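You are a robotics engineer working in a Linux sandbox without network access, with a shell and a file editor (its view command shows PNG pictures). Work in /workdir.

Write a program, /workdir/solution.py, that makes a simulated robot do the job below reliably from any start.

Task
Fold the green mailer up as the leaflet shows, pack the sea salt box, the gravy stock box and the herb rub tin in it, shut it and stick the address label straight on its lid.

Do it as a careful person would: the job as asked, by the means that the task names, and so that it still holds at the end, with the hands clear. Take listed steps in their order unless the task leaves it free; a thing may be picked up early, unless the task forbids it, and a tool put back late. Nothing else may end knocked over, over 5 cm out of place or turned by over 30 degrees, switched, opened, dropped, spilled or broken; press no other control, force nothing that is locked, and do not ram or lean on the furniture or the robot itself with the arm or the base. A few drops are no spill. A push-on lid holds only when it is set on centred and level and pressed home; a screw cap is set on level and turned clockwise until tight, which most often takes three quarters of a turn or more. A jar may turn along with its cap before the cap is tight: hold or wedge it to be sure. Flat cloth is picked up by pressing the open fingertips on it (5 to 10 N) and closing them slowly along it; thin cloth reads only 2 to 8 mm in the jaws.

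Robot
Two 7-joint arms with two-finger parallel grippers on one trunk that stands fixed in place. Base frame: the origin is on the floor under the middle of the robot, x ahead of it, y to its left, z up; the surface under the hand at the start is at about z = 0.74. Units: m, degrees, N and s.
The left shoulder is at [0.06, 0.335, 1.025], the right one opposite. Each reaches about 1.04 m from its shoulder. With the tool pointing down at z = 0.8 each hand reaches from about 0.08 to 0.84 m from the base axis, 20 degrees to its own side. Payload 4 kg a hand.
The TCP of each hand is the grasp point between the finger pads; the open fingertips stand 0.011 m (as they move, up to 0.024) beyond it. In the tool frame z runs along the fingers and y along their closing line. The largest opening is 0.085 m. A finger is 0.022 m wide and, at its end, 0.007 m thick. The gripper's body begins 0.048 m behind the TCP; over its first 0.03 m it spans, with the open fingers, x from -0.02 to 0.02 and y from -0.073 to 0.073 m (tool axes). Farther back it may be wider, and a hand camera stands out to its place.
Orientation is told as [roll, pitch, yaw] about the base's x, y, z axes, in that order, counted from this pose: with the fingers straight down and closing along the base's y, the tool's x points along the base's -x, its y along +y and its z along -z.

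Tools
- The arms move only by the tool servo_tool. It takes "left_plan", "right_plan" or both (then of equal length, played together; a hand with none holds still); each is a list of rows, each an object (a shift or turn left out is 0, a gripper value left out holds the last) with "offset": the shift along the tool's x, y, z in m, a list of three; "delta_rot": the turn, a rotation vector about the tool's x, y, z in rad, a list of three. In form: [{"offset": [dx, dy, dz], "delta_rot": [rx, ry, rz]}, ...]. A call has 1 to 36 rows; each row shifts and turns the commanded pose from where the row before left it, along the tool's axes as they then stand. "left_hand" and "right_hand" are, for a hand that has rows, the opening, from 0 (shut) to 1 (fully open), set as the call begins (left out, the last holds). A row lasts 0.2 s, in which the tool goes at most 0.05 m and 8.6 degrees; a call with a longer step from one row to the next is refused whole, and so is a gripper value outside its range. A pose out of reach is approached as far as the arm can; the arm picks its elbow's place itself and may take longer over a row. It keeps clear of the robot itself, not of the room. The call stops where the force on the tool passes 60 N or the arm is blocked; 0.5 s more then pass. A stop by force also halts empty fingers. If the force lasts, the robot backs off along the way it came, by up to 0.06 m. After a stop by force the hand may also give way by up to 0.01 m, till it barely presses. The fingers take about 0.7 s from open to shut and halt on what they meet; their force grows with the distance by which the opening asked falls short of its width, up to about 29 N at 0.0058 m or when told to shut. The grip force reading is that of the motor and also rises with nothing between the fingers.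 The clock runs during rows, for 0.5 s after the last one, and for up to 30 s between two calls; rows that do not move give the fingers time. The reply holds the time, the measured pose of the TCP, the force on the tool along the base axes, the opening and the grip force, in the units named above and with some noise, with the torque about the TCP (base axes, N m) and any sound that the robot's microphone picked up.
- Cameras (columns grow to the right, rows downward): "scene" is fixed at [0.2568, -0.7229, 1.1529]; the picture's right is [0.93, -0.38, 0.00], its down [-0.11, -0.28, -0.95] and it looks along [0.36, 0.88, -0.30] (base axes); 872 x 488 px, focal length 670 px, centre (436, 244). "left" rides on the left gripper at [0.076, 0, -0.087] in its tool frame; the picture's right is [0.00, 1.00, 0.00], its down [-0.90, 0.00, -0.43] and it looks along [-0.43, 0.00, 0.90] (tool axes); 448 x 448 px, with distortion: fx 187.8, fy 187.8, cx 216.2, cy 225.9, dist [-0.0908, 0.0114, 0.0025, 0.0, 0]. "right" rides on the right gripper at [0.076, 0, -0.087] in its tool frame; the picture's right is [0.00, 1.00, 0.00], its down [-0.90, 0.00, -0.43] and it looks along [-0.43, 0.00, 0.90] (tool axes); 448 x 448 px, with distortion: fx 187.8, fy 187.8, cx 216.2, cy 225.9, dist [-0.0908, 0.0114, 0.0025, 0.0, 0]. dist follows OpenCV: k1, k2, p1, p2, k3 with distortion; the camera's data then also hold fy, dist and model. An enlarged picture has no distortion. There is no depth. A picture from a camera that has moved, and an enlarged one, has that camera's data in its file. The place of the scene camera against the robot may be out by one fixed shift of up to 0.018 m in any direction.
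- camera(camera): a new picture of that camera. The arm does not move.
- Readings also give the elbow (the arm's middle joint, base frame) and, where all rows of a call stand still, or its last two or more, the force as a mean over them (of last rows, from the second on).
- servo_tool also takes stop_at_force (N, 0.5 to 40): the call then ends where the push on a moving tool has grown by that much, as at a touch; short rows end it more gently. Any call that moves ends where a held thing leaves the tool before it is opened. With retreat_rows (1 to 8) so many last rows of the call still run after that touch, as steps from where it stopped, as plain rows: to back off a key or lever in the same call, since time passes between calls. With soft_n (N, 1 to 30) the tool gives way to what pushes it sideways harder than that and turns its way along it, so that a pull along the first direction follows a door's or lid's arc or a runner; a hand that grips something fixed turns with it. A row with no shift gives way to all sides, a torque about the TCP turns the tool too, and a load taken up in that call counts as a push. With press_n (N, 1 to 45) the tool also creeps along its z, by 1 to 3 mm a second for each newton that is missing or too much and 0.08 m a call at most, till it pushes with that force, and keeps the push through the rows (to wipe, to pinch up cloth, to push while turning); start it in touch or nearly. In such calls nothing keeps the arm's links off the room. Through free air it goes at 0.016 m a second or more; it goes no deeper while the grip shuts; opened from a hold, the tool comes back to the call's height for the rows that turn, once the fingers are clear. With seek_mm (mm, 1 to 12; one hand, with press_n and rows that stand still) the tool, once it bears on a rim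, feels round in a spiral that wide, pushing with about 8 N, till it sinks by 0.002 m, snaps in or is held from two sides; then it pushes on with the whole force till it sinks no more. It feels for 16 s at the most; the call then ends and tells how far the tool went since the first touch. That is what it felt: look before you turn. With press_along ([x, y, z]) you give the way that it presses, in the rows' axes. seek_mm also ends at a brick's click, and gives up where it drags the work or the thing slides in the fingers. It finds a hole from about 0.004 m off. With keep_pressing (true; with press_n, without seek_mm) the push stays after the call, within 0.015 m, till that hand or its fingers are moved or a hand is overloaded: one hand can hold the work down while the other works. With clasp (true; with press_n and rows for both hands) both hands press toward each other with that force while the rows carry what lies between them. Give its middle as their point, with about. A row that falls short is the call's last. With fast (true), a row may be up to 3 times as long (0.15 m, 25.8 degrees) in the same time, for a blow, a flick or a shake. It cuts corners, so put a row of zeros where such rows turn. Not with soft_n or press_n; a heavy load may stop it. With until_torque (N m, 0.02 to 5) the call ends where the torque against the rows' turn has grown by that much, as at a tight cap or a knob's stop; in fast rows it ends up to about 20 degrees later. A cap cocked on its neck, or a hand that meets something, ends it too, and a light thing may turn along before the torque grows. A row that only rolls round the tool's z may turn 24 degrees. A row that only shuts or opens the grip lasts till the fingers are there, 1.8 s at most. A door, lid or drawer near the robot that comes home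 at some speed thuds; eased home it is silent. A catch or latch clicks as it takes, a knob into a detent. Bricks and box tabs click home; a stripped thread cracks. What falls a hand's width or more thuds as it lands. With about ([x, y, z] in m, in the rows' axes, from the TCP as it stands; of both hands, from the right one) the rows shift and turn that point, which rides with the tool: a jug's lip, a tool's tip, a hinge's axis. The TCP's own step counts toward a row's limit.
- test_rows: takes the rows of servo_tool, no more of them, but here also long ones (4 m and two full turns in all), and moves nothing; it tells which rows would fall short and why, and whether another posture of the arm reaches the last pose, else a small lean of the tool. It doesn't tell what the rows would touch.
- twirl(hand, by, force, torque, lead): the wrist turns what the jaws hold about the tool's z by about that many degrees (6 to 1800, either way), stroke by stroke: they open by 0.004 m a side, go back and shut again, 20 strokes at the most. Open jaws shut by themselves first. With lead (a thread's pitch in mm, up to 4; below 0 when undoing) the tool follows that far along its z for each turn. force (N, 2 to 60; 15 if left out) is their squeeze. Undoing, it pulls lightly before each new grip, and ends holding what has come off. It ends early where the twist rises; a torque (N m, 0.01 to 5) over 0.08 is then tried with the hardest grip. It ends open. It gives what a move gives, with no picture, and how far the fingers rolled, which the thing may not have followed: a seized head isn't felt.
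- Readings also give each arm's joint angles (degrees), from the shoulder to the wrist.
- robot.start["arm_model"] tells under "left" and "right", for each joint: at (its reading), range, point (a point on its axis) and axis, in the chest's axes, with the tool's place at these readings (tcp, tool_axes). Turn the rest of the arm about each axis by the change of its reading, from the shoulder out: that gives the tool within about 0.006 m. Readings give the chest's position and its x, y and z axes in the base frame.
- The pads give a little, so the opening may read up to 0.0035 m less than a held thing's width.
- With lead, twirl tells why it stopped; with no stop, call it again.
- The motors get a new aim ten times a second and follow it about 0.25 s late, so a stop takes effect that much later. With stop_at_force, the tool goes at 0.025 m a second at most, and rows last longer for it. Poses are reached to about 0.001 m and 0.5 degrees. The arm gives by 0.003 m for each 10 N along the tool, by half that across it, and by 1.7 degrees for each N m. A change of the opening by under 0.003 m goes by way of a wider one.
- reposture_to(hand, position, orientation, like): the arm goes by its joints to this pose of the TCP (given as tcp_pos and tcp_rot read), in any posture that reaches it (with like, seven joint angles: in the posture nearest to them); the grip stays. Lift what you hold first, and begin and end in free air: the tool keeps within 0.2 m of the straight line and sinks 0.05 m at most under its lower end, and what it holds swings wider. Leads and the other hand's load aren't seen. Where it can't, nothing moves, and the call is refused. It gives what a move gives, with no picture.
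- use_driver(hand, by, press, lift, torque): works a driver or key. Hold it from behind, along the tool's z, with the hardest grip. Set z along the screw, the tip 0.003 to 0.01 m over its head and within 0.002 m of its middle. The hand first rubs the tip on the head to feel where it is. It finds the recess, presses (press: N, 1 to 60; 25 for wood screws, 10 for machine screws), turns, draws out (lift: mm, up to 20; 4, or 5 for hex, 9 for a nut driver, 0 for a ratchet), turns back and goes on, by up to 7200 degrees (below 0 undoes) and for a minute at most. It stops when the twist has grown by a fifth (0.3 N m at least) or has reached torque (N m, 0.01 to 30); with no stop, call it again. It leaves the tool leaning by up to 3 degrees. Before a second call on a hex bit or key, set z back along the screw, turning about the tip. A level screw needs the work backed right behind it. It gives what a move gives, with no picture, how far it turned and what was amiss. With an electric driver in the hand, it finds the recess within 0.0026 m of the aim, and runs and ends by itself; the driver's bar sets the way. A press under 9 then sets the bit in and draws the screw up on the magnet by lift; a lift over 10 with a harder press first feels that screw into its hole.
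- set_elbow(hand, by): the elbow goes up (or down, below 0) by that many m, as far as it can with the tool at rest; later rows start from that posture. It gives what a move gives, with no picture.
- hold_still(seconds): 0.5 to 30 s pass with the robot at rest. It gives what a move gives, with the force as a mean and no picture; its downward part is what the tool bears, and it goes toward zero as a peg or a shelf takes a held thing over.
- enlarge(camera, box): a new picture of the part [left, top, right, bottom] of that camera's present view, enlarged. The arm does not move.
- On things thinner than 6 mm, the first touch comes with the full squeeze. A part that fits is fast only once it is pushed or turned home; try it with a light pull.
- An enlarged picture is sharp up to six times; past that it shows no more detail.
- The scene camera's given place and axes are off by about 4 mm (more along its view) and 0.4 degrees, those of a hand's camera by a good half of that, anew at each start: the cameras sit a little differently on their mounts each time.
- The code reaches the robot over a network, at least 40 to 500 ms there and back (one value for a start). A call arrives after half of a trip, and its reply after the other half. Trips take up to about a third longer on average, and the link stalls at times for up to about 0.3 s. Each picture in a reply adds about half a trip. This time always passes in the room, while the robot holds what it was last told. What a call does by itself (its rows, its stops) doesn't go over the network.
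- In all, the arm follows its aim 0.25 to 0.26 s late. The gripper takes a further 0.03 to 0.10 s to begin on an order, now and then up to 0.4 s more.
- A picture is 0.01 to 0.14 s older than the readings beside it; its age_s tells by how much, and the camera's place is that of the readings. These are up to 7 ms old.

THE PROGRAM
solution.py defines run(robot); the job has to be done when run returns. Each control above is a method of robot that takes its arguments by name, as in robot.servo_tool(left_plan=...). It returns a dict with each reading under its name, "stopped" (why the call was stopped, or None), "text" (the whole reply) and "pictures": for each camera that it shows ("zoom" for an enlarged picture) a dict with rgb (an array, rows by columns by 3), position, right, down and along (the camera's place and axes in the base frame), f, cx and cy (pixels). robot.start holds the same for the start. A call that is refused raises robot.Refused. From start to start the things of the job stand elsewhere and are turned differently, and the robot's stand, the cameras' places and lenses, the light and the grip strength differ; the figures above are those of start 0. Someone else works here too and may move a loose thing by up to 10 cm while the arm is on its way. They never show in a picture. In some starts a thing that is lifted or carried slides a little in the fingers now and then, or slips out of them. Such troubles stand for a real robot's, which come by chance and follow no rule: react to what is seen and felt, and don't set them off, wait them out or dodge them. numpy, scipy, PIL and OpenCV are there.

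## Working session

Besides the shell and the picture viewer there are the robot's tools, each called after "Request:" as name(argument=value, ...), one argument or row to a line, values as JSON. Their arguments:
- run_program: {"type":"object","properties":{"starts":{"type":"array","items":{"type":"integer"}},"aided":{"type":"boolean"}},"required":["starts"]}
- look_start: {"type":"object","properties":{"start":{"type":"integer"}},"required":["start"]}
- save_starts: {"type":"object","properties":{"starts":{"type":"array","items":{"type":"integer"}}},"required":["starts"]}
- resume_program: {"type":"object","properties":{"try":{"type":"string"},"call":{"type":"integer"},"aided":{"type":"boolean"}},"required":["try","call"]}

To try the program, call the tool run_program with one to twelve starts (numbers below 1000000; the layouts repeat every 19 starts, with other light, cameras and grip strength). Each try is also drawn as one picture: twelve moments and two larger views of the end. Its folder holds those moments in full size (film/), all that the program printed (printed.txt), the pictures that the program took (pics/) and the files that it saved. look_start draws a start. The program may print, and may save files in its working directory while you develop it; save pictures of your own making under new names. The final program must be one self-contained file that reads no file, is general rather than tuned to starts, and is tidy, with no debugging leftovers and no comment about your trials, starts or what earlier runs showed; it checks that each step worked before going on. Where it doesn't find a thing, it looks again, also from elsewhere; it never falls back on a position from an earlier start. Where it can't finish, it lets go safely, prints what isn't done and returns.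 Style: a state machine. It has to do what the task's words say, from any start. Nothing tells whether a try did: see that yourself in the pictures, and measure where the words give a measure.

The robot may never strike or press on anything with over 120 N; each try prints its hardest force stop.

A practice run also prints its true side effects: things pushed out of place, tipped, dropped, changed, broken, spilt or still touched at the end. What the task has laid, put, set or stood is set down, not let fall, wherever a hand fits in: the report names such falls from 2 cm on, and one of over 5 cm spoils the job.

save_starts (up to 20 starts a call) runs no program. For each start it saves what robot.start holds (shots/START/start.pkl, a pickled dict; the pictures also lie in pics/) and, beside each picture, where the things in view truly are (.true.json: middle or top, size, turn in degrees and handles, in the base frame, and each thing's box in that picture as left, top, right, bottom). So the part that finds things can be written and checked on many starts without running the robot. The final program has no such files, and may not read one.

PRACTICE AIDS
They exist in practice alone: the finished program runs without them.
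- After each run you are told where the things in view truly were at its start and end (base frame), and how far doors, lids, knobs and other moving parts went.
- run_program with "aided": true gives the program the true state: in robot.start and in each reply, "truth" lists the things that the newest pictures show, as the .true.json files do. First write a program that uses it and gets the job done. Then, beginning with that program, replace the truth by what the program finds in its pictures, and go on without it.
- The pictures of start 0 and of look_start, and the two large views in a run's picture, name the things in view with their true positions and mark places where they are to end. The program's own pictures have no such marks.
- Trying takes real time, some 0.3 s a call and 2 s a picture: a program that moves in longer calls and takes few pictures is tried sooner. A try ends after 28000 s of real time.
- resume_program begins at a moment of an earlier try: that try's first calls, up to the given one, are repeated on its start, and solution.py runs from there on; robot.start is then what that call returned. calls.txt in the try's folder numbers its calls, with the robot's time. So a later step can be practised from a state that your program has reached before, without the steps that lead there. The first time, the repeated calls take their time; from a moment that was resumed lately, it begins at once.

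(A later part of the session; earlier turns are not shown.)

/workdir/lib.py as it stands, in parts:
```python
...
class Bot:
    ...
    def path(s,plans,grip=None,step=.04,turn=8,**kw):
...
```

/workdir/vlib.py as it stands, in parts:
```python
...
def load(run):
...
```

Request:
run_program(
  starts=[1000,1001,1002,1003,1004,1005,1006,1007,1008,1009,1010,1011],
)

```text
start 1000: the program ran to its end; ended at 950 s after 487 calls; force stops 0; side effects: none; picture: runs/085_start1000/film.png
truly, at the start (base frame, m): green mailer middle [0.532, 0.039, 0.741], turned -48.0 degrees; sea salt box middle [0.534, 0.357, 0.749], turned 157.0 degrees; green mailer inside top [0.535, 0.041, 0.743], turned -48.0 degrees; gravy stock box middle [0.669, 0.413, 0.748], turned 62.0 degrees; herb rub tin middle [0.407, 0.476, 0.749], turned -27.0 degrees; address label middle [0.571, -0.269, 0.815], turned -95.0 degrees; green mailer left front ear middle [0.381, 0.065, 0.741], turned to -0.0 degrees (shut 90.0, open 0.0); green mailer front wall middle [0.462, -0.026, 0.741], turned to 0.0 degrees (shut 90.0, open 0.0); green mailer left lid wing middle [0.595, 0.251, 0.741], turned to 0.0 degrees (shut 90.0, open 0.0); green mailer left back ear middle [0.52, 0.192, 0.741], turned to 0.0 degrees (shut 90.0, open 0.0); green mailer left outer wall middle [0.441, 0.138, 0.741], turned to -0.0 degrees (shut 90.0, open 0.0); green mailer left wall top middle [0.414, 0.168, 0.741], turned to 0.0 degrees (shut 90.0, open 0.0); green mailer right front ear middle [0.545, -0.114, 0.741], turned to -0.0 degrees (shut 90.0, open 0.0); green mailer left inner wall middle [0.388, 0.197, 0.741], turned to 0.0 degrees (shut 90.0, open 0.0); green mailer lid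 middle [0.672, 0.166, 0.741], turned to -0.0 degrees (shut 90.0, open 0.0); green mailer right outer wall middle [0.623, -0.061, 0.741], turned to -0.0 degrees (shut 90.0, open 0.0)
truly, at the end (base frame, m): green mailer middle [0.442, 0.104, 0.741], turned -89.0 degrees; address label middle [0.444, 0.074, 0.814], turned -90.0 degrees; green mailer left wall top middle [0.439, 0.199, 0.815], turned to 81.0 degrees (shut 90.0, open 0.0); green mailer left lid wing middle [0.441, 0.191, 0.785], turned to 89.7 degrees (shut 90.0, open 0.0); green mailer left outer wall middle [0.439, 0.202, 0.778], turned to 89.7 degrees (shut 90.0, open 0.0); green mailer left inner wall middle [0.44, 0.195, 0.78], turned to 98.3 degrees (shut 90.0, open 0.0); green mailer right wall top middle [0.444, 0.009, 0.815], turned to 83.7 degrees (shut 90.0, open 0.0); green mailer lid middle [0.442, 0.104, 0.812], turned to 91.5 degrees (shut 90.0, open 0.0); green mailer back wall middle [0.5, 0.105, 0.778], turned to 90.8 degrees (shut 90.0, open 0.0); green mailer right lid wing middle [0.445, 0.017, 0.785], turned to 90.3 degrees (shut 90.0, open 0.0); green mailer right outer wall middle [0.444, 0.005, 0.778], turned to 89.7 degrees (shut 90.0, open 0.0); label feeder middle [0.608, -0.272, 0.777], turned -95.0 degrees; green mailer right inner wall middle [0.444, 0.012, 0.779], turned to 95.7 degrees (shut 90.0, open 0.0); green mailer front wall middle [0.382, 0.103, 0.778], turned to 89.2 degrees (shut 90.0, open 0.0)
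truly, parts that move: green mailer left front ear turns from 90 (shut) to 0 (open) degrees: -0 at the start, -43.3 to 167.9 on the way, 89.5 at the end; green mailer front wall turns from 90 (shut) to 0 (open) degrees: 0 at the start, 0 to 153.3 on the way, 89.2 at the end; green mailer left lid wing turns from 90 (shut) to 0 (open) degrees: 0 at the start, -10.7 to 172 on the way, 89.7 at the end; green mailer left back ear turns from 90 (shut) to 0 (open) degrees: 0 at the start, -75.9 to 168.5 on the way, 89.5 at the end; green mailer left outer wall turns from 90 (shut) to 0 (open) degrees: -0 at the start, -0.1 to 90.5 on the way, 89.7 at the end; green mailer left wall top turns from 90 (shut) to 0 (open) degrees: 0 at the start, -0.5 to 99.7 on the way, 81 at the end; green mailer right front ear turns from 90 (shut) to 0 (open) degrees: -0 at the start, -43.3 to 169.4 on the way, 89.5 at the end; green mailer left inner wall turns from 90 (shut) to 0 (open) degrees: 0 at the start, 0 to 115 on the way, 98.3 at the end
Could not slide the blank to the table's edge: the sea salt box slipped out of the hand.
The mailer is folded, packed, shut and labelled.

start 1001: the program ran to its end; ended at 1029 s after 501 calls; force stops 0; side effects: none; picture: runs/085_start1001/film.png
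truly, at the start (base frame, m): green mailer middle [0.424, 0.156, 0.741], turned -104.0 degrees; sea salt box middle [0.6, 0.409, 0.749], turned -17.0 degrees; green mailer inside top [0.428, 0.155, 0.743], turned -104.0 degrees; gravy stock box middle [0.607, 0.312, 0.748], turned 93.0 degrees; herb rub tin middle [0.51, 0.481, 0.749], turned -93.0 degrees; address label middle [0.596, -0.207, 0.815], turned -67.0 degrees; green mailer right outer wall middle [0.392, 0.025, 0.741], turned to -0.0 degrees (shut 90.0, open 0.0); green mailer right wall top middle [0.383, -0.014, 0.741], turned to 0.0 degrees (shut 90.0, open 0.0); green mailer right inner wall middle [0.374, -0.052, 0.741], turned to 0.0 degrees (shut 90.0, open 0.0); green mailer left inner wall middle [0.474, 0.364, 0.741], turned to 0.0 degrees (shut 90.0, open 0.0); green mailer right front ear middle [0.304, 0.06, 0.741], turned to -0.0 degrees (shut 90.0, open 0.0); green mailer right back ear middle [0.487, 0.016, 0.741], turned to 0.0 degrees (shut 90.0, open 0.0); green mailer left wall top middle [0.465, 0.326, 0.741], turned to 0.0 degrees (shut 90.0, open 0.0); green mailer left outer wall middle [0.455, 0.287, 0.741], turned to -0.0 degrees (shut 90.0, open 0.0); green mailer front wall middle [0.331, 0.178, 0.741], turned to -0.0 degrees (shut 90.0, open 0.0); green mailer left back ear middle [0.544, 0.252, 0.741], turned to 0.0 degrees (shut 90.0, open 0.0)
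truly, at the end (base frame, m): green mailer middle [0.386, 0.156, 0.741], turned -75.0 degrees; address label middle [0.395, 0.128, 0.814], turned -73.0 degrees; green mailer left wall top middle [0.362, 0.248, 0.815], turned to 80.0 degrees (shut 90.0, open 0.0); green mailer lid middle [0.386, 0.156, 0.812], turned to 91.3 degrees (shut 90.0, open 0.0); green mailer back wall middle [0.443, 0.171, 0.778], turned to 91.0 degrees (shut 90.0, open 0.0); green mailer left inner wall middle [0.363, 0.245, 0.78], turned to 99.4 degrees (shut 90.0, open 0.0); green mailer left outer wall middle [0.361, 0.252, 0.778], turned to 89.7 degrees (shut 90.0, open 0.0); label feeder middle [0.63, -0.193, 0.777], turned -67.0 degrees; green mailer right wall top middle [0.41, 0.064, 0.815], turned to 87.2 degrees (shut 90.0, open 0.0); green mailer front wall middle [0.329, 0.141, 0.778], turned to 89.2 degrees (shut 90.0, open 0.0); green mailer right inner wall middle [0.409, 0.068, 0.779], turned to 92.2 degrees (shut 90.0, open 0.0); green mailer right outer wall middle [0.411, 0.061, 0.778], turned to 89.6 degrees (shut 90.0, open 0.0)
truly, parts that move: green mailer right outer wall turns from 90 (shut) to 0 (open) degrees: -0 at the start, -0 to 90.3 on the way, 89.6 at the end; green mailer right wall top turns from 90 (shut) to 0 (open) degrees: 0 at the start, 0 to 99.8 on the way, 87.2 at the end; green mailer right inner wall turns from 90 (shut) to 0 (open) degrees: 0 at the start, 0 to 104.8 on the way, 92.2 at the end; green mailer left inner wall turns from 90 (shut) to 0 (open) degrees: 0 at the start, 0 to 107.3 on the way, 99.4 at the end; green mailer right front ear turns from 90 (shut) to 0 (open) degrees: -0 at the start, -48.3 to 166.8 on the way, 89.5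 at the end; green mailer right back ear turns from 90 (shut) to 0 (open) degrees: 0 at the start, -76 to 167.1 on the way, 89.5 at the end; green mailer left wall top turns from 90 (shut) to 0 (open) degrees: 0 at the start, -0.5 to 100.2 on the way, 80 at the end; green mailer left outer wall turns from 90 (shut) to 0 (open) degrees: -0 at the start, -0 to 90.4 on the way, 89.7 at the end
Could not pack the gravy stock box: the gravy stock box slipped out of the hand.
The mailer is folded, packed, shut and labelled.

start 1002: the program ran to its end; ended at 826 s after 458 calls; force stops 0; side effects: none; picture: runs/085_start1002/film.png
truly, at the start (base frame, m): green mailer middle [0.437, 0.085, 0.741], turned -84.0 degrees; sea salt box middle [0.411, 0.441, 0.749], turned 136.0 degrees; green mailer inside top [0.441, 0.085, 0.743], turned -84.0 degrees; gravy stock box middle [0.713, 0.315, 0.748], turned -171.0 degrees; herb rub tin middle [0.633, 0.386, 0.749], turned 92.0 degrees; address label middle [0.58, -0.266, 0.815], turned -85.0 degrees; green mailer right outer wall middle [0.452, -0.05, 0.741], turned to -0.0 degrees (shut 90.0, open 0.0); green mailer right wall top middle [0.456, -0.089, 0.741], turned to 0.0 degrees (shut 90.0, open 0.0); green mailer right inner wall middle [0.461, -0.128, 0.741], turned to 0.0 degrees (shut 90.0, open 0.0); green mailer right back ear middle [0.544, -0.026, 0.741], turned to 0.0 degrees (shut 90.0, open 0.0); green mailer right front ear middle [0.357, -0.046, 0.741], turned to -0.0 degrees (shut 90.0, open 0.0); green mailer back wall middle [0.532, 0.095, 0.741], turned to -0.0 degrees (shut 90.0, open 0.0); green mailer front wall middle [0.343, 0.074, 0.741], turned to -0.0 degrees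 (shut 90.0, open 0.0); green mailer left inner wall middle [0.414, 0.297, 0.741], turned to 0.0 degrees (shut 90.0, open 0.0); green mailer right lid wing middle [0.638, -0.008, 0.741], turned to 0.0 degrees (shut 90.0, open 0.0); green mailer left wall top middle [0.418, 0.258, 0.741], turned to 0.0 degrees (shut 90.0, open 0.0)
truly, at the end (base frame, m): green mailer middle [0.445, 0.105, 0.741], turned -88.0 degrees; address label middle [0.448, 0.076, 0.814], turned -86.0 degrees; green mailer left wall top middle [0.442, 0.2, 0.815], turned to 83.5 degrees (shut 90.0, open 0.0); green mailer left lid wing middle [0.444, 0.193, 0.785], turned to 89.2 degrees (shut 90.0, open 0.0); green mailer left outer wall middle [0.442, 0.204, 0.778], turned to 89.7 degrees (shut 90.0, open 0.0); green mailer left inner wall middle [0.442, 0.197, 0.779], turned to 95.9 degrees (shut 90.0, open 0.0); green mailer right wall top middle [0.448, 0.01, 0.815], turned to 86.0 degrees (shut 90.0, open 0.0); green mailer lid middle [0.445, 0.105, 0.812], turned to 91.3 degrees (shut 90.0, open 0.0); green mailer back wall middle [0.503, 0.107, 0.778], turned to 91.0 degrees (shut 90.0, open 0.0); green mailer right lid wing middle [0.449, 0.018, 0.785], turned to 89.5 degrees (shut 90.0, open 0.0); green mailer right outer wall middle [0.448, 0.007, 0.778], turned to 89.6 degrees (shut 90.0, open 0.0); label feeder middle [0.617, -0.263, 0.777], turned -85.0 degrees; green mailer right inner wall middle [0.448, 0.014, 0.779], turned to 93.4 degrees (shut 90.0, open 0.0); green mailer front wall middle [0.386, 0.103, 0.778], turned to 89.2 degrees (shut 90.0, open 0.0)
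truly, parts that move: green mailer right outer wall turns from 90 (shut) to 0 (open) degrees: -0 at the start, -0 to 90.4 on the way, 89.6 at the end; green mailer right wall top turns from 90 (shut) to 0 (open) degrees: 0 at the start, 0 to 99.9 on the way, 86 at the end; green mailer right inner wall turns from 90 (shut) to 0 (open) degrees: 0 at the start, 0 to 111.2 on the way, 93.4 at the end; green mailer right back ear turns from 90 (shut) to 0 (open) degrees: 0 at the start, -75.5 to 167.7 on the way, 89.5 at the end; green mailer right front ear turns from 90 (shut) to 0 (open) degrees: -0 at the start, -45.4 to 165.7 on the way, 89.5 at the end; green mailer back wall turns from 90 (shut) to 0 (open) degrees: -0 at the start, -0 to 162.1 on the way, 91 at the end; green mailer front wall turns from 90 (shut) to 0 (open) degrees: -0 at the start, -0 to 154.1 on the way, 89.2 at the end; green mailer left inner wall turns from 90 (shut) to 0 (open) degrees: 0 at the start, 0 to 110.8 on the way, 95.9 at the end
The mailer is folded, packed, shut and labelled.

start 1003: the program ran to its end; ended at 850 s after 456 calls; force stops 0; side effects: none; picture: runs/085_start1003/film.png
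truly, at the start (base frame, m): green mailer middle [0.491, 0.055, 0.741], turned -78.0 degrees; sea salt box middle [0.466, 0.453, 0.749], turned 35.0 degrees; green mailer inside top [0.495, 0.056, 0.743], turned -78.0 degrees; gravy stock box middle [0.615, 0.319, 0.748], turned -159.0 degrees; herb rub tin middle [0.768, 0.376, 0.749], turned -111.0 degrees; address label middle [0.647, -0.315, 0.815], turned -107.0 degrees; green mailer right front ear middle [0.423, -0.083, 0.741], turned to -0.0 degrees (shut 90.0, open 0.0); green mailer right outer wall middle [0.518, -0.077, 0.741], turned to -0.0 degrees (shut 90.0, open 0.0); green mailer right wall top middle [0.526, -0.116, 0.741], turned to 0.0 degrees (shut 90.0, open 0.0); green mailer right inner wall middle [0.534, -0.155, 0.741], turned to 0.0 degrees (shut 90.0, open 0.0); green mailer front wall middle [0.398, 0.036, 0.741], turned to -0.0 degrees (shut 90.0, open 0.0); green mailer right back ear middle [0.608, -0.045, 0.741], turned to 0.0 degrees (shut 90.0, open 0.0); green mailer left inner wall middle [0.448, 0.265, 0.741], turned to 0.0 degrees (shut 90.0, open 0.0); green mailer back wall middle [0.585, 0.074, 0.741], turned to -0.0 degrees (shut 90.0, open 0.0); green mailer left wall top middle [0.456, 0.226, 0.741], turned to 0.0 degrees (shut 90.0, open 0.0); green mailer left outer wall middle [0.464, 0.187, 0.741], turned to -0.0 degrees (shut 90.0, open 0.0)
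truly, at the end (base frame, m): green mailer middle [0.456, 0.05, 0.741], turned -87.0 degrees; address label middle [0.457, 0.022, 0.814], turned -87.0 degrees; green mailer right wall top middle [0.46, -0.045, 0.815], turned to 89.6 degrees (shut 90.0, open 0.0); green mailer left wall top middle [0.451, 0.145, 0.815], turned to 80.6 degrees (shut 90.0, open 0.0); green mailer right lid wing middle [0.462, -0.037, 0.785], turned to 89.2 degrees (shut 90.0, open 0.0); green mailer right outer wall middle [0.46, -0.048, 0.778], turned to 89.6 degrees (shut 90.0, open 0.0); green mailer right inner wall middle [0.46, -0.041, 0.779], turned to 89.8 degrees (shut 90.0, open 0.0); green mailer left lid wing middle [0.453, 0.138, 0.785], turned to 89.2 degrees (shut 90.0, open 0.0); green mailer left outer wall middle [0.451, 0.149, 0.778], turned to 89.7 degrees (shut 90.0, open 0.0); green mailer left inner wall middle [0.451, 0.142, 0.78], turned to 98.8 degrees (shut 90.0, open 0.0); green mailer lid middle [0.456, 0.05, 0.812], turned to 91.4 degrees (shut 90.0, open 0.0); green mailer back wall middle [0.514, 0.053, 0.778], turned to 90.9 degrees (shut 90.0, open 0.0); green mailer front wall middle [0.396, 0.048, 0.778], turned to 89.2 degrees (shut 90.0, open 0.0); label feeder middle [0.683, -0.326, 0.777], turned -107.0 degrees
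truly, parts that move: green mailer right front ear turns from 90 (shut) to 0 (open) degrees: -0 at the start, -45.6 to 167.8 on the way, 89.5 at the end; green mailer right outer wall turns from 90 (shut) to 0 (open) degrees: -0 at the start, -0 to 90.4 on the way, 89.6 at the end; green mailer right wall top turns from 90 (shut) to 0 (open) degrees: 0 at the start, 0 to 99.3 on the way, 89.6 at the end; green mailer right inner wall turns from 90 (shut) to 0 (open) degrees: 0 at the start, 0 to 112.5 on the way, 89.8 at the end; green mailer front wall turns from 90 (shut) to 0 (open) degrees: -0 at the start, -0 to 154.1 on the way, 89.2 at the end; green mailer right back ear turns from 90 (shut) to 0 (open) degrees: 0 at the start, -75.8 to 166.6 on the way, 89.5 at the end; green mailer left inner wall turns from 90 (shut) to 0 (open) degrees: 0 at the start, 0 to 110.1 on the way, 98.8 at the end; green mailer back wall turns from 90 (shut) to 0 (open) degrees: -0 at the start, -0 to 162.1 on the way, 90.9 at the end
The mailer is folded, packed, shut and labelled.

start 1004: the program ran to its end; ended at 902 s after 468 calls; force stops 0; side effects: none; picture: runs/085_start1004/film.png
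truly, at the start (base frame, m): green mailer middle [0.518, 0.01, 0.741], turned -94.0 degrees; sea salt box middle [0.378, 0.234, 0.749], turned -21.0 degrees; green mailer inside top [0.522, 0.01, 0.743], turned -94.0 degrees; gravy stock box middle [0.689, 0.361, 0.748], turned 57.0 degrees; herb rub tin middle [0.572, 0.444, 0.749], turned 95.0 degrees; address label middle [0.551, -0.327, 0.815], turned -123.0 degrees; green mailer left inner wall middle [0.531, 0.224, 0.741], turned to 0.0 degrees (shut 90.0, open 0.0); green mailer left wall top middle [0.529, 0.184, 0.741], turned to 0.0 degrees (shut 90.0, open 0.0); green mailer right front ear middle [0.417, -0.106, 0.741], turned to -0.0 degrees (shut 90.0, open 0.0); green mailer right outer wall middle [0.51, -0.125, 0.741], turned to -0.0 degrees (shut 90.0, open 0.0); green mailer right wall top middle [0.507, -0.165, 0.741], turned to 0.0 degrees (shut 90.0, open 0.0); green mailer front wall middle [0.423, 0.016, 0.741], turned to -0.0 degrees (shut 90.0, open 0.0); green mailer left outer wall middle [0.526, 0.145, 0.741], turned to -0.0 degrees (shut 90.0, open 0.0); green mailer right inner wall middle [0.505, -0.204, 0.741], turned to 0.0 degrees (shut 90.0, open 0.0); green mailer right back ear middle [0.605, -0.117, 0.741], turned to 0.0 degrees (shut 90.0, open 0.0); green mailer left front ear middle [0.432, 0.137, 0.741], turned to -0.0 degrees (shut 90.0, open 0.0)
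truly, at the end (base frame, m): address label middle [0.448, 0.019, 0.814], turned -87.0 degrees; green mailer right wall top middle [0.447, -0.044, 0.815], turned to 82.3 degrees (shut 90.0, open 0.0); green mailer left wall top middle [0.442, 0.146, 0.815], turned to 82.2 degrees (shut 90.0, open 0.0); green mailer right lid wing middle [0.448, -0.036, 0.785], turned to 89.8 degrees (shut 90.0, open 0.0); green mailer right outer wall middle [0.447, -0.047, 0.778], turned to 89.7 degrees (shut 90.0, open 0.0); green mailer right inner wall middle [0.447, -0.04, 0.779], turned to 97.0 degrees (shut 90.0, open 0.0); green mailer left lid wing middle [0.444, 0.138, 0.785], turned to 89.7 degrees (shut 90.0, open 0.0); green mailer left outer wall middle [0.442, 0.15, 0.778], turned to 89.7 degrees (shut 90.0, open 0.0); green mailer left inner wall middle [0.442, 0.143, 0.779], turned to 97.2 degrees (shut 90.0, open 0.0); green mailer lid middle [0.445, 0.051, 0.812], turned to 91.4 degrees (shut 90.0, open 0.0); green mailer back wall middle [0.503, 0.053, 0.778], turned to 90.9 degrees (shut 90.0, open 0.0); label feeder middle [0.582, -0.347, 0.777], turned -123.0 degrees; green mailer front wall middle [0.385, 0.05, 0.778], turned to 89.2 degrees (shut 90.0, open 0.0)
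truly, parts that move: green mailer left inner wall turns from 90 (shut) to 0 (open) degrees: 0 at the start, 0 to 111.6 on the way, 97.2 at the end; green mailer left wall top turns from 90 (shut) to 0 (open) degrees: 0 at the start, -0.5 to 99.5 on the way, 82.2 at the end; green mailer right front ear turns from 90 (shut) to 0 (open) degrees: -0 at the start, -41.7 to 171.9 on the way, 89.6 at the end; green mailer right outer wall turns from 90 (shut) to 0 (open) degrees: -0 at the start, -0 to 90.4 on the way, 89.7 at the end; green mailer right wall top turns from 90 (shut) to 0 (open) degrees: 0 at the start, 0 to 99.3 on the way, 82.3 at the end; green mailer front wall turns from 90 (shut) to 0 (open) degrees: -0 at the start, -0 to 153 on the way, 89.2 at the end; green mailer left outer wall turns from 90 (shut) to 0 (open) degrees: -0 at the start, -0.2 to 90.4 on the way, 89.7 at the end; green mailer right inner wall turns from 90 (shut) to 0 (open) degrees: 0 at the start, 0 to 116 on the way, 97 at the end
The mailer is folded, packed, shut and labelled.

start 1005: the program ran to its end; ended at 988 s after 525 calls; force stops 0; side effects: none; picture: runs/085_start1005/film.png
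truly, at the start (base frame, m): green mailer middle [0.431, -0.027, 0.741], turned -106.0 degrees; sea salt box middle [0.462, 0.327, 0.749], turned 31.0 degrees; green mailer inside top [0.435, -0.028, 0.743], turned -106.0 degrees; gravy stock box middle [0.622, 0.177, 0.748], turned 160.0 degrees; herb rub tin middle [0.685, 0.289, 0.749], turned -159.0 degrees; address label middle [0.59, -0.462, 0.815], turned -80.0 degrees; green mailer left inner wall middle [0.49, 0.179, 0.741], turned to 0.0 degrees (shut 90.0, open 0.0); green mailer left wall top middle [0.479, 0.141, 0.741], turned to 0.0 degrees (shut 90.0, open 0.0); green mailer left outer wall middle [0.468, 0.103, 0.741], turned to -0.0 degrees (shut 90.0, open 0.0); green mailer right back ear middle [0.489, -0.17, 0.741], turned to 0.0 degrees (shut 90.0, open 0.0); green mailer right lid wing middle [0.582, -0.189, 0.741], turned to 0.0 degrees (shut 90.0, open 0.0); green mailer left front ear middle [0.374, 0.115, 0.741], turned to -0.0 degrees (shut 90.0, open 0.0); green mailer left back ear middle [0.555, 0.064, 0.741], turned to 0.0 degrees (shut 90.0, open 0.0); green mailer right outer wall middle [0.394, -0.157, 0.741], turned to -0.0 degrees (shut 90.0, open 0.0); green mailer right wall top middle [0.383, -0.195, 0.741], turned to 0.0 degrees (shut 90.0, open 0.0); green mailer right inner wall middle [0.373, -0.233, 0.741], turned to 0.0 degrees (shut 90.0, open 0.0)
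truly, at the end (base frame, m): green mailer middle [0.453, 0.025, 0.741], turned -61.0 degrees; address label middle [0.469, 0.001, 0.814], turned -62.0 degrees; green mailer right wall top middle [0.499, -0.058, 0.815], turned to 84.7 degrees (shut 90.0, open 0.0); green mailer right lid wing middle [0.497, -0.05, 0.785], turned to 90.3 degrees (shut 90.0, open 0.0); green mailer right outer wall middle [0.501, -0.061, 0.778], turned to 89.6 degrees (shut 90.0, open 0.0); green mailer right inner wall middle [0.497, -0.055, 0.779], turned to 94.8 degrees (shut 90.0, open 0.0); green mailer lid middle [0.453, 0.025, 0.812], turned to 91.3 degrees (shut 90.0, open 0.0); green mailer left wall top middle [0.406, 0.108, 0.815], turned to 82.2 degrees (shut 90.0, open 0.0); green mailer front wall middle [0.401, -0.004, 0.778], turned to 89.2 degrees (shut 90.0, open 0.0); green mailer tuck flap middle [0.403, -0.003, 0.777], turned to 88.4 degrees (shut 90.0, open 0.0); green mailer left lid wing middle [0.411, 0.102, 0.785], turned to 89.2 degrees (shut 90.0, open 0.0); green mailer left outer wall middle [0.404, 0.111, 0.778], turned to 89.7 degrees (shut 90.0, open 0.0); green mailer left inner wall middle [0.408, 0.105, 0.779], turned to 97.2 degrees (shut 90.0, open 0.0); green mailer back wall middle [0.504, 0.054, 0.778], turned to 91.0 degrees (shut 90.0, open 0.0); label feeder middle [0.627, -0.456, 0.777], turned -80.0 degrees
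truly, parts that move: green mailer left inner wall turns from 90 (shut) to 0 (open) degrees: 0 at the start, 0 to 112.1 on the way, 97.2 at the end; green mailer left wall top turns from 90 (shut) to 0 (open) degrees: 0 at the start, -0.5 to 99.7 on the way, 82.2 at the end; green mailer left outer wall turns from 90 (shut) to 0 (open) degrees: -0 at the start, -0.1 to 90.4 on the way, 89.7 at the end; green mailer right back ear turns from 90 (shut) to 0 (open) degrees: 0 at the start, -76.1 to 168.6 on the way, 89.5 at the end; green mailer right lid wing turns from 90 (shut) to 0 (open) degrees: 0 at the start, 0 to 172 on the way, 90.3 at the end; green mailer left front ear turns from 90 (shut) to 0 (open) degrees: -0 at the start, -43.3 to 170.4 on the way, 89.5 at the end; green mailer left back ear turns from 90 (shut) to 0 (open) degrees: 0 at the start, -76.1 to 166.2 on the way, 89.5 at the end; green mailer right outer wall turns from 90 (shut) to 0 (open) degrees: -0 at the start, -0 to 90.4 on the way, 89.6 at the end
Could not pack the sea salt box: the sea salt box slipped out of the hand.
The mailer is folded, packed, shut and labelled.

start 1006: the program ran to its end; ended at 880 s after 476 calls; force stops 0; side effects: none; picture: runs/085_start1006/film.png
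truly, at the start (base frame, m): green mailer middle [0.43, 0.027, 0.741], turned -79.0 degrees; sea salt box middle [0.586, 0.306, 0.749], turned 106.0 degrees; green mailer inside top [0.434, 0.028, 0.743], turned -79.0 degrees; gravy stock box middle [0.355, 0.345, 0.748], turned -8.0 degrees; herb rub tin middle [0.443, 0.452, 0.749], turned 105.0 degrees; address label middle [0.554, -0.369, 0.815], turned -98.0 degrees; green mailer front wall middle [0.336, 0.01, 0.741], turned to -0.0 degrees (shut 90.0, open 0.0); green mailer right front ear middle [0.36, -0.11, 0.741], turned to -0.0 degrees (shut 90.0, open 0.0); green mailer right outer wall middle [0.455, -0.106, 0.741], turned to -0.0 degrees (shut 90.0, open 0.0); green mailer right wall top middle [0.462, -0.145, 0.741], turned to 0.0 degrees (shut 90.0, open 0.0); green mailer back wall middle [0.524, 0.045, 0.741], turned to -0.0 degrees (shut 90.0, open 0.0); green mailer left front ear middle [0.315, 0.129, 0.741], turned to -0.0 degrees (shut 90.0, open 0.0); green mailer right back ear middle [0.545, -0.075, 0.741], turned to 0.0 degrees (shut 90.0, open 0.0); green mailer right inner wall middle [0.469, -0.183, 0.741], turned to 0.0 degrees (shut 90.0, open 0.0); green mailer left outer wall middle [0.405, 0.16, 0.741], turned to -0.0 degrees (shut 90.0, open 0.0); green mailer left inner wall middle [0.39, 0.238, 0.741], turned to 0.0 degrees (shut 90.0, open 0.0)
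truly, at the end (base frame, m): green mailer middle [0.386, 0.046, 0.741], turned -76.0 degrees; address label middle [0.396, 0.016, 0.814], turned -73.0 degrees; green mailer right wall top middle [0.409, -0.047, 0.815], turned to 83.6 degrees (shut 90.0, open 0.0); green mailer right lid wing middle [0.409, -0.038, 0.785], turned to 89.7 degrees (shut 90.0, open 0.0); green mailer right outer wall middle [0.41, -0.05, 0.778], turned to 89.7 degrees (shut 90.0, open 0.0); green mailer left wall top middle [0.362, 0.138, 0.815], turned to 81.3 degrees (shut 90.0, open 0.0); green mailer right inner wall middle [0.408, -0.043, 0.779], turned to 95.8 degrees (shut 90.0, open 0.0); green mailer lid middle [0.386, 0.046, 0.812], turned to 91.3 degrees (shut 90.0, open 0.0); green mailer left lid wing middle [0.366, 0.13, 0.785], turned to 90.0 degrees (shut 90.0, open 0.0); green mailer left outer wall middle [0.361, 0.141, 0.778], turned to 89.7 degrees (shut 90.0, open 0.0); green mailer left inner wall middle [0.363, 0.134, 0.78], turned to 98.0 degrees (shut 90.0, open 0.0); green mailer back wall middle [0.442, 0.06, 0.778], turned to 91.0 degrees (shut 90.0, open 0.0); label feeder middle [0.591, -0.375, 0.777], turned -98.0 degrees; green mailer front wall middle [0.328, 0.031, 0.778], turned to 89.2 degrees (shut 90.0, open 0.0)
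truly, parts that move: green mailer front wall turns from 90 (shut) to 0 (open) degrees: -0 at the start, -0 to 154.3 on the way, 89.2 at the end; green mailer right front ear turns from 90 (shut) to 0 (open) degrees: -0 at the start, -46.5 to 169.9 on the way, 89.5 at the end; green mailer right outer wall turns from 90 (shut) to 0 (open) degrees: -0 at the start, -0 to 90.5 on the way, 89.7 at the end; green mailer right wall top turns from 90 (shut) to 0 (open) degrees: 0 at the start, 0 to 99.9 on the way, 83.6 at the end; green mailer back wall turns from 90 (shut) to 0 (open) degrees: -0 at the start, -0 to 159.9 on the way, 91 at the end; green mailer left front ear turns from 90 (shut) to 0 (open) degrees: -0 at the start, -46.5 to 170.8 on the way, 89.5 at the end; green mailer right back ear turns from 90 (shut) to 0 (open) degrees: 0 at the start, -65.5 to 163 on the way, 89.5 at the end; green mailer right inner wall turns from 90 (shut) to 0 (open) degrees: 0 at the start, 0 to 103.5 on the way, 95.8 at the end
The mailer is folded, packed, shut and labelled.

start 1007: the program ran to its end; ended at 773 s after 440 calls; force stops 0; side effects: none; picture: runs/085_start1007/film.png
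truly, at the start (base frame, m): green mailer middle [0.474, 0.119, 0.741], turned -81.0 degrees; sea salt box middle [0.483, 0.575, 0.749], turned -89.0 degrees; green mailer inside top [0.478, 0.119, 0.743], turned -81.0 degrees; gravy stock box middle [0.614, 0.458, 0.748], turned 16.0 degrees; herb rub tin middle [0.524, 0.415, 0.749], turned 77.0 degrees; address label middle [0.693, -0.25, 0.815], turned -96.0 degrees; green mailer right front ear middle [0.401, -0.016, 0.741], turned to -0.0 degrees (shut 90.0, open 0.0); green mailer front wall middle [0.38, 0.103, 0.741], turned to -0.0 degrees (shut 90.0, open 0.0); green mailer right outer wall middle [0.496, -0.015, 0.741], turned to -0.0 degrees (shut 90.0, open 0.0); green mailer right wall top middle [0.502, -0.054, 0.741], turned to 0.0 degrees (shut 90.0, open 0.0); green mailer right inner wall middle [0.508, -0.093, 0.741], turned to 0.0 degrees (shut 90.0, open 0.0); green mailer right back ear middle [0.586, 0.014, 0.741], turned to 0.0 degrees (shut 90.0, open 0.0); green mailer left inner wall middle [0.44, 0.33, 0.741], turned to 0.0 degrees (shut 90.0, open 0.0); green mailer left front ear middle [0.362, 0.223, 0.741], turned to -0.0 degrees (shut 90.0, open 0.0); green mailer back wall middle [0.569, 0.134, 0.741], turned to -0.0 degrees (shut 90.0, open 0.0); green mailer left wall top middle [0.446, 0.291, 0.741], turned to 0.0 degrees (shut 90.0, open 0.0)
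truly, at the end (base frame, m): green mailer middle [0.461, 0.059, 0.741], turned -88.0 degrees; address label middle [0.464, 0.029, 0.814], turned -87.0 degrees; green mailer right wall top middle [0.465, -0.036, 0.815], turned to 90.0 degrees (shut 90.0, open 0.0); green mailer left wall top middle [0.457, 0.154, 0.815], turned to 84.3 degrees (shut 90.0, open 0.0); green mailer right lid wing middle [0.466, -0.028, 0.785], turned to 89.2 degrees (shut 90.0, open 0.0); green mailer left lid wing middle [0.459, 0.146, 0.785], turned to 89.2 degrees (shut 90.0, open 0.0); green mailer right outer wall middle [0.465, -0.04, 0.778], turned to 89.6 degrees (shut 90.0, open 0.0); green mailer left outer wall middle [0.457, 0.157, 0.778], turned to 89.7 degrees (shut 90.0, open 0.0); green mailer right inner wall middle [0.465, -0.032, 0.779], turned to 89.4 degrees (shut 90.0, open 0.0); green mailer left inner wall middle [0.457, 0.15, 0.779], turned to 95.1 degrees (shut 90.0, open 0.0); green mailer lid middle [0.461, 0.059, 0.812], turned to 91.4 degrees (shut 90.0, open 0.0); green mailer back wall middle [0.519, 0.061, 0.778], turned to 90.9 degrees (shut 90.0, open 0.0); green mailer front wall middle [0.401, 0.056, 0.778], turned to 89.2 degrees (shut 90.0, open 0.0); label feeder middle [0.73, -0.254, 0.777], turned -96.0 degrees
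truly, parts that move: green mailer right front ear turns from 90 (shut) to 0 (open) degrees: -0 at the start, -40 to 165.3 on the way, 89.5 at the end; green mailer front wall turns from 90 (shut) to 0 (open) degrees: -0 at the start, -0 to 152.5 on the way, 89.2 at the end; green mailer right outer wall turns from 90 (shut) to 0 (open) degrees: -0 at the start, -0 to 90.3 on the way, 89.6 at the end; green mailer right wall top turns from 90 (shut) to 0 (open) degrees: 0 at the start, 0 to 99.8 on the way, 90 at the end; green mailer right inner wall turns from 90 (shut) to 0 (open) degrees: 0 at the start, 0 to 110.5 on the way, 89.4 at the end; green mailer right back ear turns from 90 (shut) to 0 (open) degrees: 0 at the start, -74.9 to 168.1 on the way, 89.5 at the end; green mailer left inner wall turns from 90 (shut) to 0 (open) degrees: 0 at the start, 0 to 114.8 on the way, 95.1 at the end; green mailer left front ear turns from 90 (shut) to 0 (open) degrees: -0 at the start, -40 to 172 on the way, 89.5 at the end
The mailer is folded, packed, shut and labelled.

start 1008: the program ran to its end; ended at 789 s after 477 calls; force stops 0; side effects: none; picture: runs/085_start1008/film.png
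truly, at the start (base frame, m): green mailer middle [0.569, 0.026, 0.741], turned -122.0 degrees; sea salt box middle [0.58, 0.273, 0.749], turned 98.0 degrees; green mailer inside top [0.573, 0.024, 0.743], turned -122.0 degrees; gravy stock box middle [0.56, 0.386, 0.748], turned 72.0 degrees; herb rub tin middle [0.879, 0.314, 0.749], turned 19.0 degrees; address label middle [0.599, -0.37, 0.815], turned -56.0 degrees; green mailer right wall top middle [0.477, -0.123, 0.741], turned to 0.0 degrees (shut 90.0, open 0.0); green mailer right outer wall middle [0.498, -0.089, 0.741], turned to -0.0 degrees (shut 90.0, open 0.0); green mailer right back ear middle [0.585, -0.127, 0.741], turned to 0.0 degrees (shut 90.0, open 0.0); green mailer right inner wall middle [0.456, -0.156, 0.741], turned to 0.0 degrees (shut 90.0, open 0.0); green mailer left front ear middle [0.553, 0.178, 0.741], turned to -0.0 degrees (shut 90.0, open 0.0); green mailer right lid wing middle [0.67, -0.171, 0.741], turned to 0.0 degrees (shut 90.0, open 0.0); green mailer right front ear middle [0.425, -0.028, 0.741], turned to -0.0 degrees (shut 90.0, open 0.0); green mailer back wall middle [0.65, -0.025, 0.741], turned to -0.0 degrees (shut 90.0, open 0.0); green mailer front wall middle [0.488, 0.076, 0.741], turned to 0.0 degrees (shut 90.0, open 0.0); label feeder middle [0.629, -0.349, 0.777], turned -56.0 degrees
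truly, at the end (base frame, m): green mailer middle [0.561, 0.053, 0.741], turned -75.0 degrees; address label middle [0.571, 0.024, 0.814], turned -76.0 degrees; green mailer left wall top middle [0.537, 0.145, 0.815], turned to 80.5 degrees (shut 90.0, open 0.0); green mailer right wall top middle [0.586, -0.038, 0.815], turned to 81.7 degrees (shut 90.0, open 0.0); green mailer left lid wing middle [0.54, 0.138, 0.785], turned to 89.2 degrees (shut 90.0, open 0.0); green mailer left outer wall middle [0.536, 0.149, 0.778], turned to 89.7 degrees (shut 90.0, open 0.0); green mailer left inner wall middle [0.538, 0.142, 0.78], turned to 98.9 degrees (shut 90.0, open 0.0); green mailer right lid wing middle [0.586, -0.03, 0.785], turned to 90.8 degrees (shut 90.0, open 0.0); green mailer right outer wall middle [0.587, -0.042, 0.778], turned to 89.7 degrees (shut 90.0, open 0.0); green mailer right inner wall middle [0.585, -0.035, 0.78], turned to 97.7 degrees (shut 90.0, open 0.0); green mailer lid middle [0.562, 0.054, 0.812], turned to 91.4 degrees (shut 90.0, open 0.0); green mailer front wall middle [0.504, 0.038, 0.778], turned to 89.2 degrees (shut 90.0, open 0.0); green mailer back wall middle [0.618, 0.069, 0.778], turned to 91.0 degrees (shut 90.0, open 0.0); label feeder middle [0.629, -0.349, 0.777], turned -56.0 degrees
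truly, parts that move: green mailer right wall top turns from 90 (shut) to 0 (open) degrees: 0 at the start, 0 to 99.3 on the way, 81.7 at the end; green mailer right outer wall turns from 90 (shut) to 0 (open) degrees: -0 at the start, -0 to 90.4 on the way, 89.7 at the end; green mailer right back ear turns from 90 (shut) to 0 (open) degrees: 0 at the start, -73.2 to 165.5 on the way, 89.8 at the end; green mailer right inner wall turns from 90 (shut) to 0 (open) degrees: 0 at the start, 0 to 109.3 on the way, 97.7 at the end; green mailer left front ear turns from 90 (shut) to 0 (open) degrees: -0 at the start, -38 to 171.9 on the way, 89.5 at the end; green mailer right lid wing turns from 90 (shut) to 0 (open) degrees: 0 at the start, 0 to 170.6 on the way, 90.8 at the end; green mailer right front ear turns from 90 (shut) to 0 (open) degrees: -0 at the start, -38 to 167.6 on the way, 89.5 at the end; green mailer back wall turns from 90 (shut) to 0 (open) degrees: -0 at the start, -0 to 161.7 on the way, 91 at the end
The mailer is folded, packed, shut and labelled.

start 1009: the program ran to its end; ended at 835 s after 483 calls; force stops 0; side effects: none; picture: runs/085_start1009/film.png
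truly, at the start (base frame, m): green mailer middle [0.391, 0.046, 0.741], turned -69.0 degrees; sea salt box middle [0.394, 0.42, 0.749], turned 15.0 degrees; green mailer inside top [0.394, 0.047, 0.743], turned -69.0 degrees; gravy stock box middle [0.493, 0.38, 0.748], turned 147.0 degrees; herb rub tin middle [0.619, 0.333, 0.749], turned -29.0 degrees; address label middle [0.637, -0.264, 0.815], turned -84.0 degrees; green mailer right outer wall middle [0.44, -0.08, 0.741], turned to -0.0 degrees (shut 90.0, open 0.0); green mailer right wall top middle [0.454, -0.117, 0.741], turned to 0.0 degrees (shut 90.0, open 0.0); green mailer right back ear middle [0.523, -0.033, 0.741], turned to 0.0 degrees (shut 90.0, open 0.0); green mailer right inner wall middle [0.469, -0.154, 0.741], turned to 0.0 degrees (shut 90.0, open 0.0); green mailer right front ear middle [0.347, -0.101, 0.741], turned to -0.0 degrees (shut 90.0, open 0.0); green mailer back wall middle [0.48, 0.081, 0.741], turned to -0.0 degrees (shut 90.0, open 0.0); green mailer right lid wing middle [0.609, 0.008, 0.741], turned to 0.0 degrees (shut 90.0, open 0.0); green mailer front wall middle [0.302, 0.011, 0.741], turned to -0.0 degrees (shut 90.0, open 0.0); green mailer lid middle [0.567, 0.115, 0.741], turned to -0.0 degrees (shut 90.0, open 0.0); green mailer left back ear middle [0.434, 0.193, 0.741], turned to 0.0 degrees (shut 90.0, open 0.0)
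truly, at the end (base frame, m): green mailer middle [0.395, 0.046, 0.741], turned -86.0 degrees; address label middle [0.399, 0.018, 0.814], turned -86.0 degrees; green mailer right wall top middle [0.401, -0.049, 0.815], turned to 88.2 degrees (shut 90.0, open 0.0); green mailer left wall top middle [0.388, 0.141, 0.815], turned to 81.7 degrees (shut 90.0, open 0.0); green mailer right lid wing middle [0.402, -0.041, 0.785], turned to 89.5 degrees (shut 90.0, open 0.0); green mailer right outer wall middle [0.402, -0.052, 0.778], turned to 89.6 degrees (shut 90.0, open 0.0); green mailer right inner wall middle [0.401, -0.045, 0.779], turned to 91.2 degrees (shut 90.0, open 0.0); green mailer left lid wing middle [0.39, 0.133, 0.785], turned to 89.2 degrees (shut 90.0, open 0.0); green mailer left outer wall middle [0.388, 0.144, 0.778], turned to 89.7 degrees (shut 90.0, open 0.0); green mailer left inner wall middle [0.389, 0.137, 0.78], turned to 97.6 degrees (shut 90.0, open 0.0); green mailer lid middle [0.395, 0.046, 0.812], turned to 91.3 degrees (shut 90.0, open 0.0); green mailer back wall middle [0.453, 0.05, 0.778], turned to 91.0 degrees (shut 90.0, open 0.0); label feeder middle [0.674, -0.26, 0.777], turned -84.0 degrees; green mailer front wall middle [0.335, 0.042, 0.778], turned to 89.2 degrees (shut 90.0, open 0.0)
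truly, parts that move: green mailer right outer wall turns from 90 (shut) to 0 (open) degrees: -0 at the start, -0 to 90.4 on the way, 89.6 at the end; green mailer right wall top turns from 90 (shut) to 0 (open) degrees: 0 at the start, 0 to 99.5 on the way, 88.2 at the end; green mailer right back ear turns from 90 (shut) to 0 (open) degrees: 0 at the start, -76.5 to 166.4 on the way, 89.5 at the end; green mailer right inner wall turns from 90 (shut) to 0 (open) degrees: 0 at the start, 0 to 101.6 on the way, 91.2 at the end; green mailer right front ear turns from 90 (shut) to 0 (open) degrees: -0 at the start, -43.6 to 168.5 on the way, 89.5 at the end; green mailer back wall turns from 90 (shut) to 0 (open) degrees: -0 at the start, -0 to 162.3 on the way, 91 at the end; green mailer right lid wing turns from 90 (shut) to 0 (open) degrees: 0 at the start, 0 to 172 on the way, 89.5 at the end; green mailer front wall turns from 90 (shut) to 0 (open) degrees: -0 at the start, -0 to 153.6 on the way, 89.2 at the end
Could not pack the gravy stock box: the gravy stock box slipped out of the hand.
The mailer is folded, packed, shut and labelled.

start 1010: the program ran to its end; ended at 1073 s after 564 calls; force stops 0; side effects: none; picture: runs/085_start1010/film.png
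truly, at the start (base frame, m): green mailer middle [0.528, 0.033, 0.741], turned -89.0 degrees; sea salt box middle [0.39, 0.292, 0.749], turned -86.0 degrees; green mailer inside top [0.532, 0.033, 0.743], turned -89.0 degrees; gravy stock box middle [0.488, 0.372, 0.748], turned 174.0 degrees; herb rub tin middle [0.386, 0.44, 0.749], turned -158.0 degrees; address label middle [0.587, -0.286, 0.815], turned -96.0 degrees; green mailer right front ear middle [0.435, -0.089, 0.741], turned to -0.0 degrees (shut 90.0, open 0.0); green mailer left inner wall middle [0.526, 0.247, 0.741], turned to 0.0 degrees (shut 90.0, open 0.0); green mailer right outer wall middle [0.529, -0.102, 0.741], turned to -0.0 degrees (shut 90.0, open 0.0); green mailer right wall top middle [0.529, -0.141, 0.741], turned to 0.0 degrees (shut 90.0, open 0.0); green mailer right inner wall middle [0.53, -0.181, 0.741], turned to 0.0 degrees (shut 90.0, open 0.0); green mailer front wall middle [0.432, 0.033, 0.741], turned to -0.0 degrees (shut 90.0, open 0.0); green mailer left wall top middle [0.526, 0.208, 0.741], turned to 0.0 degrees (shut 90.0, open 0.0); green mailer right back ear middle [0.623, -0.087, 0.741], turned to 0.0 degrees (shut 90.0, open 0.0); green mailer left outer wall middle [0.526, 0.168, 0.741], turned to -0.0 degrees (shut 90.0, open 0.0); green mailer left front ear middle [0.432, 0.154, 0.741], turned to -0.0 degrees (shut 90.0, open 0.0)
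truly, at the end (base frame, m): green mailer middle [0.446, 0.084, 0.741], turned -88.0 degrees; address label middle [0.448, 0.053, 0.814], turned -88.0 degrees; green mailer left wall top middle [0.443, 0.179, 0.815], turned to 83.7 degrees (shut 90.0, open 0.0); green mailer right wall top middle [0.448, -0.011, 0.815], turned to 86.8 degrees (shut 90.0, open 0.0); green mailer left lid wing middle [0.445, 0.171, 0.785], turned to 89.6 degrees (shut 90.0, open 0.0); green mailer left outer wall middle [0.443, 0.182, 0.778], turned to 89.7 degrees (shut 90.0, open 0.0); green mailer left inner wall middle [0.443, 0.175, 0.779], turned to 95.7 degrees (shut 90.0, open 0.0); green mailer right lid wing middle [0.45, -0.003, 0.785], turned to 90.4 degrees (shut 90.0, open 0.0); green mailer lid middle [0.446, 0.084, 0.812], turned to 91.4 degrees (shut 90.0, open 0.0); green mailer right outer wall middle [0.448, -0.015, 0.778], turned to 89.6 degrees (shut 90.0, open 0.0); green mailer right inner wall middle [0.448, -0.008, 0.779], turned to 92.7 degrees (shut 90.0, open 0.0); label feeder middle [0.624, -0.29, 0.777], turned -96.0 degrees; green mailer back wall middle [0.504, 0.085, 0.778], turned to 90.9 degrees (shut 90.0, open 0.0); green mailer front wall middle [0.386, 0.082, 0.778], turned to 89.2 degrees (shut 90.0, open 0.0)
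truly, parts that move: green mailer right front ear turns from 90 (shut) to 0 (open) degrees: -0 at the start, -45.4 to 167.3 on the way, 89.5 at the end; green mailer left inner wall turns from 90 (shut) to 0 (open) degrees: 0 at the start, 0 to 111.3 on the way, 95.7 at the end; green mailer right outer wall turns from 90 (shut) to 0 (open) degrees: -0 at the start, -0 to 90.3 on the way, 89.6 at the end; green mailer right wall top turns from 90 (shut) to 0 (open) degrees: 0 at the start, 0 to 99.5 on the way, 86.8 at the end; green mailer right inner wall turns from 90 (shut) to 0 (open) degrees: 0 at the start, 0 to 100.7 on the way, 92.7 at the end; green mailer front wall turns from 90 (shut) to 0 (open) degrees: -0 at the start, -0 to 154 on the way, 89.2 at the end; green mailer left wall top turns from 90 (shut) to 0 (open) degrees: 0 at the start, -0.5 to 99.6 on the way, 83.7 at the end; green mailer right back ear turns from 90 (shut) to 0 (open) degrees: 0 at the start, -75.1 to 168.4 on the way, 90 at the end
Could not pack the herb rub tin: the herb rub tin slipped out of the hand.
Could not pack the gravy stock box: the gravy stock box slipped out of the hand.
The mailer is folded, packed, shut and labelled.

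start 1011: the program ran to its end; ended at 884 s after 455 calls; force stops 0; side effects: none; picture: runs/085_start1011/film.png
truly, at the start (base frame, m): green mailer middle [0.52, 0.013, 0.741], turned -88.0 degrees; sea salt box middle [0.458, 0.334, 0.749], turned -66.0 degrees; green mailer inside top [0.524, 0.013, 0.743], turned -88.0 degrees; gravy stock box middle [0.584, 0.317, 0.748], turned -162.0 degrees; herb rub tin middle [0.677, 0.42, 0.749], turned -176.0 degrees; address label middle [0.627, -0.317, 0.815], turned -104.0 degrees; green mailer left inner wall middle [0.511, 0.227, 0.741], turned to 0.0 degrees (shut 90.0, open 0.0); green mailer left wall top middle [0.513, 0.188, 0.741], turned to 0.0 degrees (shut 90.0, open 0.0); green mailer right front ear middle [0.431, -0.112, 0.741], turned to -0.0 degrees (shut 90.0, open 0.0); green mailer right outer wall middle [0.526, -0.122, 0.741], turned to -0.0 degrees (shut 90.0, open 0.0); green mailer left outer wall middle [0.514, 0.148, 0.741], turned to -0.0 degrees (shut 90.0, open 0.0); green mailer right wall top middle [0.527, -0.162, 0.741], turned to 0.0 degrees (shut 90.0, open 0.0); green mailer front wall middle [0.425, 0.009, 0.741], turned to -0.0 degrees (shut 90.0, open 0.0); green mailer right inner wall middle [0.529, -0.201, 0.741], turned to 0.0 degrees (shut 90.0, open 0.0); green mailer left back ear middle [0.609, 0.138, 0.741], turned to 0.0 degrees (shut 90.0, open 0.0); green mailer left front ear middle [0.421, 0.13, 0.741], turned to -0.0 degrees (shut 90.0, open 0.0)
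truly, at the end (base frame, m): green mailer middle [0.445, 0.049, 0.741], turned -89.0 degrees; address label middle [0.447, 0.02, 0.814], turned -89.0 degrees; green mailer right wall top middle [0.446, -0.046, 0.815], turned to 86.3 degrees (shut 90.0, open 0.0); green mailer left wall top middle [0.444, 0.145, 0.815], turned to 79.0 degrees (shut 90.0, open 0.0); green mailer right lid wing middle [0.448, -0.038, 0.785], turned to 89.8 degrees (shut 90.0, open 0.0); green mailer right outer wall middle [0.446, -0.049, 0.778], turned to 89.6 degrees (shut 90.0, open 0.0); green mailer right inner wall middle [0.446, -0.042, 0.779], turned to 93.1 degrees (shut 90.0, open 0.0); green mailer left lid wing middle [0.446, 0.137, 0.785], turned to 89.4 degrees (shut 90.0, open 0.0); green mailer left outer wall middle [0.444, 0.148, 0.778], turned to 89.7 degrees (shut 90.0, open 0.0); green mailer left inner wall middle [0.444, 0.141, 0.78], turned to 100.4 degrees (shut 90.0, open 0.0); green mailer lid middle [0.446, 0.049, 0.812], turned to 91.5 degrees (shut 90.0, open 0.0); green mailer back wall middle [0.504, 0.05, 0.778], turned to 90.8 degrees (shut 90.0, open 0.0); green mailer front wall middle [0.386, 0.049, 0.778], turned to 89.2 degrees (shut 90.0, open 0.0); label feeder middle [0.663, -0.326, 0.777], turned -104.0 degrees
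truly, parts that move: green mailer left inner wall turns from 90 (shut) to 0 (open) degrees: 0 at the start, 0 to 119.8 on the way, 100.4 at the end; green mailer left wall top turns from 90 (shut) to 0 (open) degrees: 0 at the start, -0.6 to 99.5 on the way, 79 at the end; green mailer right front ear turns from 90 (shut) to 0 (open) degrees: -0 at the start, -48.5 to 166.8 on the way, 89.5 at the end; green mailer right outer wall turns from 90 (shut) to 0 (open) degrees: -0 at the start, -0 to 90.3 on the way, 89.6 at the end; green mailer left outer wall turns from 90 (shut) to 0 (open) degrees: -0 at the start, -0.1 to 90.5 on the way, 89.7 at the end; green mailer right wall top turns from 90 (shut) to 0 (open) degrees: 0 at the start, 0 to 99.9 on the way, 86.3 at the end; green mailer front wall turns from 90 (shut) to 0 (open) degrees: -0 at the start, -0 to 154.9 on the way, 89.2 at the end; green mailer right inner wall turns from 90 (shut) to 0 (open) degrees: 0 at the start, 0 to 109.6 on the way, 93.1 at the end
The mailer is folded, packed, shut and labelled.
```

```bash
cd /workdir; cmp solution.py bak/final_085.py && echo same; ls runs/085_start1000 runs/085_start1000/film; python3 - <<'E'
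import glob,os,json,cv2,numpy as np
ins,ends=[],[]
for s in range(1000,1012):
    d=f'/workdir/runs/085_start{s}'
    fs=sorted(glob.glob(d+'/pics/*_left.png'),key=lambda f:int(os.path.basename(f).split('_')[0]))
    J=[json.load(open(f[:-4]+'.json')) for f in fs]
    # the look-inside pictures: camera looks toward the back, low over the mailer
    k=[i for i,j in enumerate(J) if j['along'][0]>0.35 and abs(j['along'][1])<0.1 and 0.9<j['position'][2]<0.99 and j['position'][1]<0.2]
    a=cv2.imread(fs[k[-1]])[90:330,70:370];a=cv2.resize(a,None,fx=1.4,fy=1.4);cv2.putText(a,str(s),(5,22),0,.8,(0,0,255),2);ins.append(a)
    b=cv2.imread(fs[-1]);cv2.putText(b,str(s),(5,22),0,.8,(0,0,255),2);ends.append(b)
g=lambda L:np.vstack([np.hstack(L[i:i+4]) for i in (0,4,8)])
cv2.imwrite('/workdir/m0.png',g(ins));cv2.imwrite('/workdir/m1.png',g(ends))
E
```

```text
same
runs/085_start1000:
calls.txt
film
film.png
pics
printed.txt
solution.py

runs/085_start1000/film:
00_0s.png
01_87s.png
02_164s.png
03_304s.png
04_453s.png
05_546s.png
06_635s.png
07_687s.png
08_781s.png
09_854s.png
10_879s.png
11_950s.png
```

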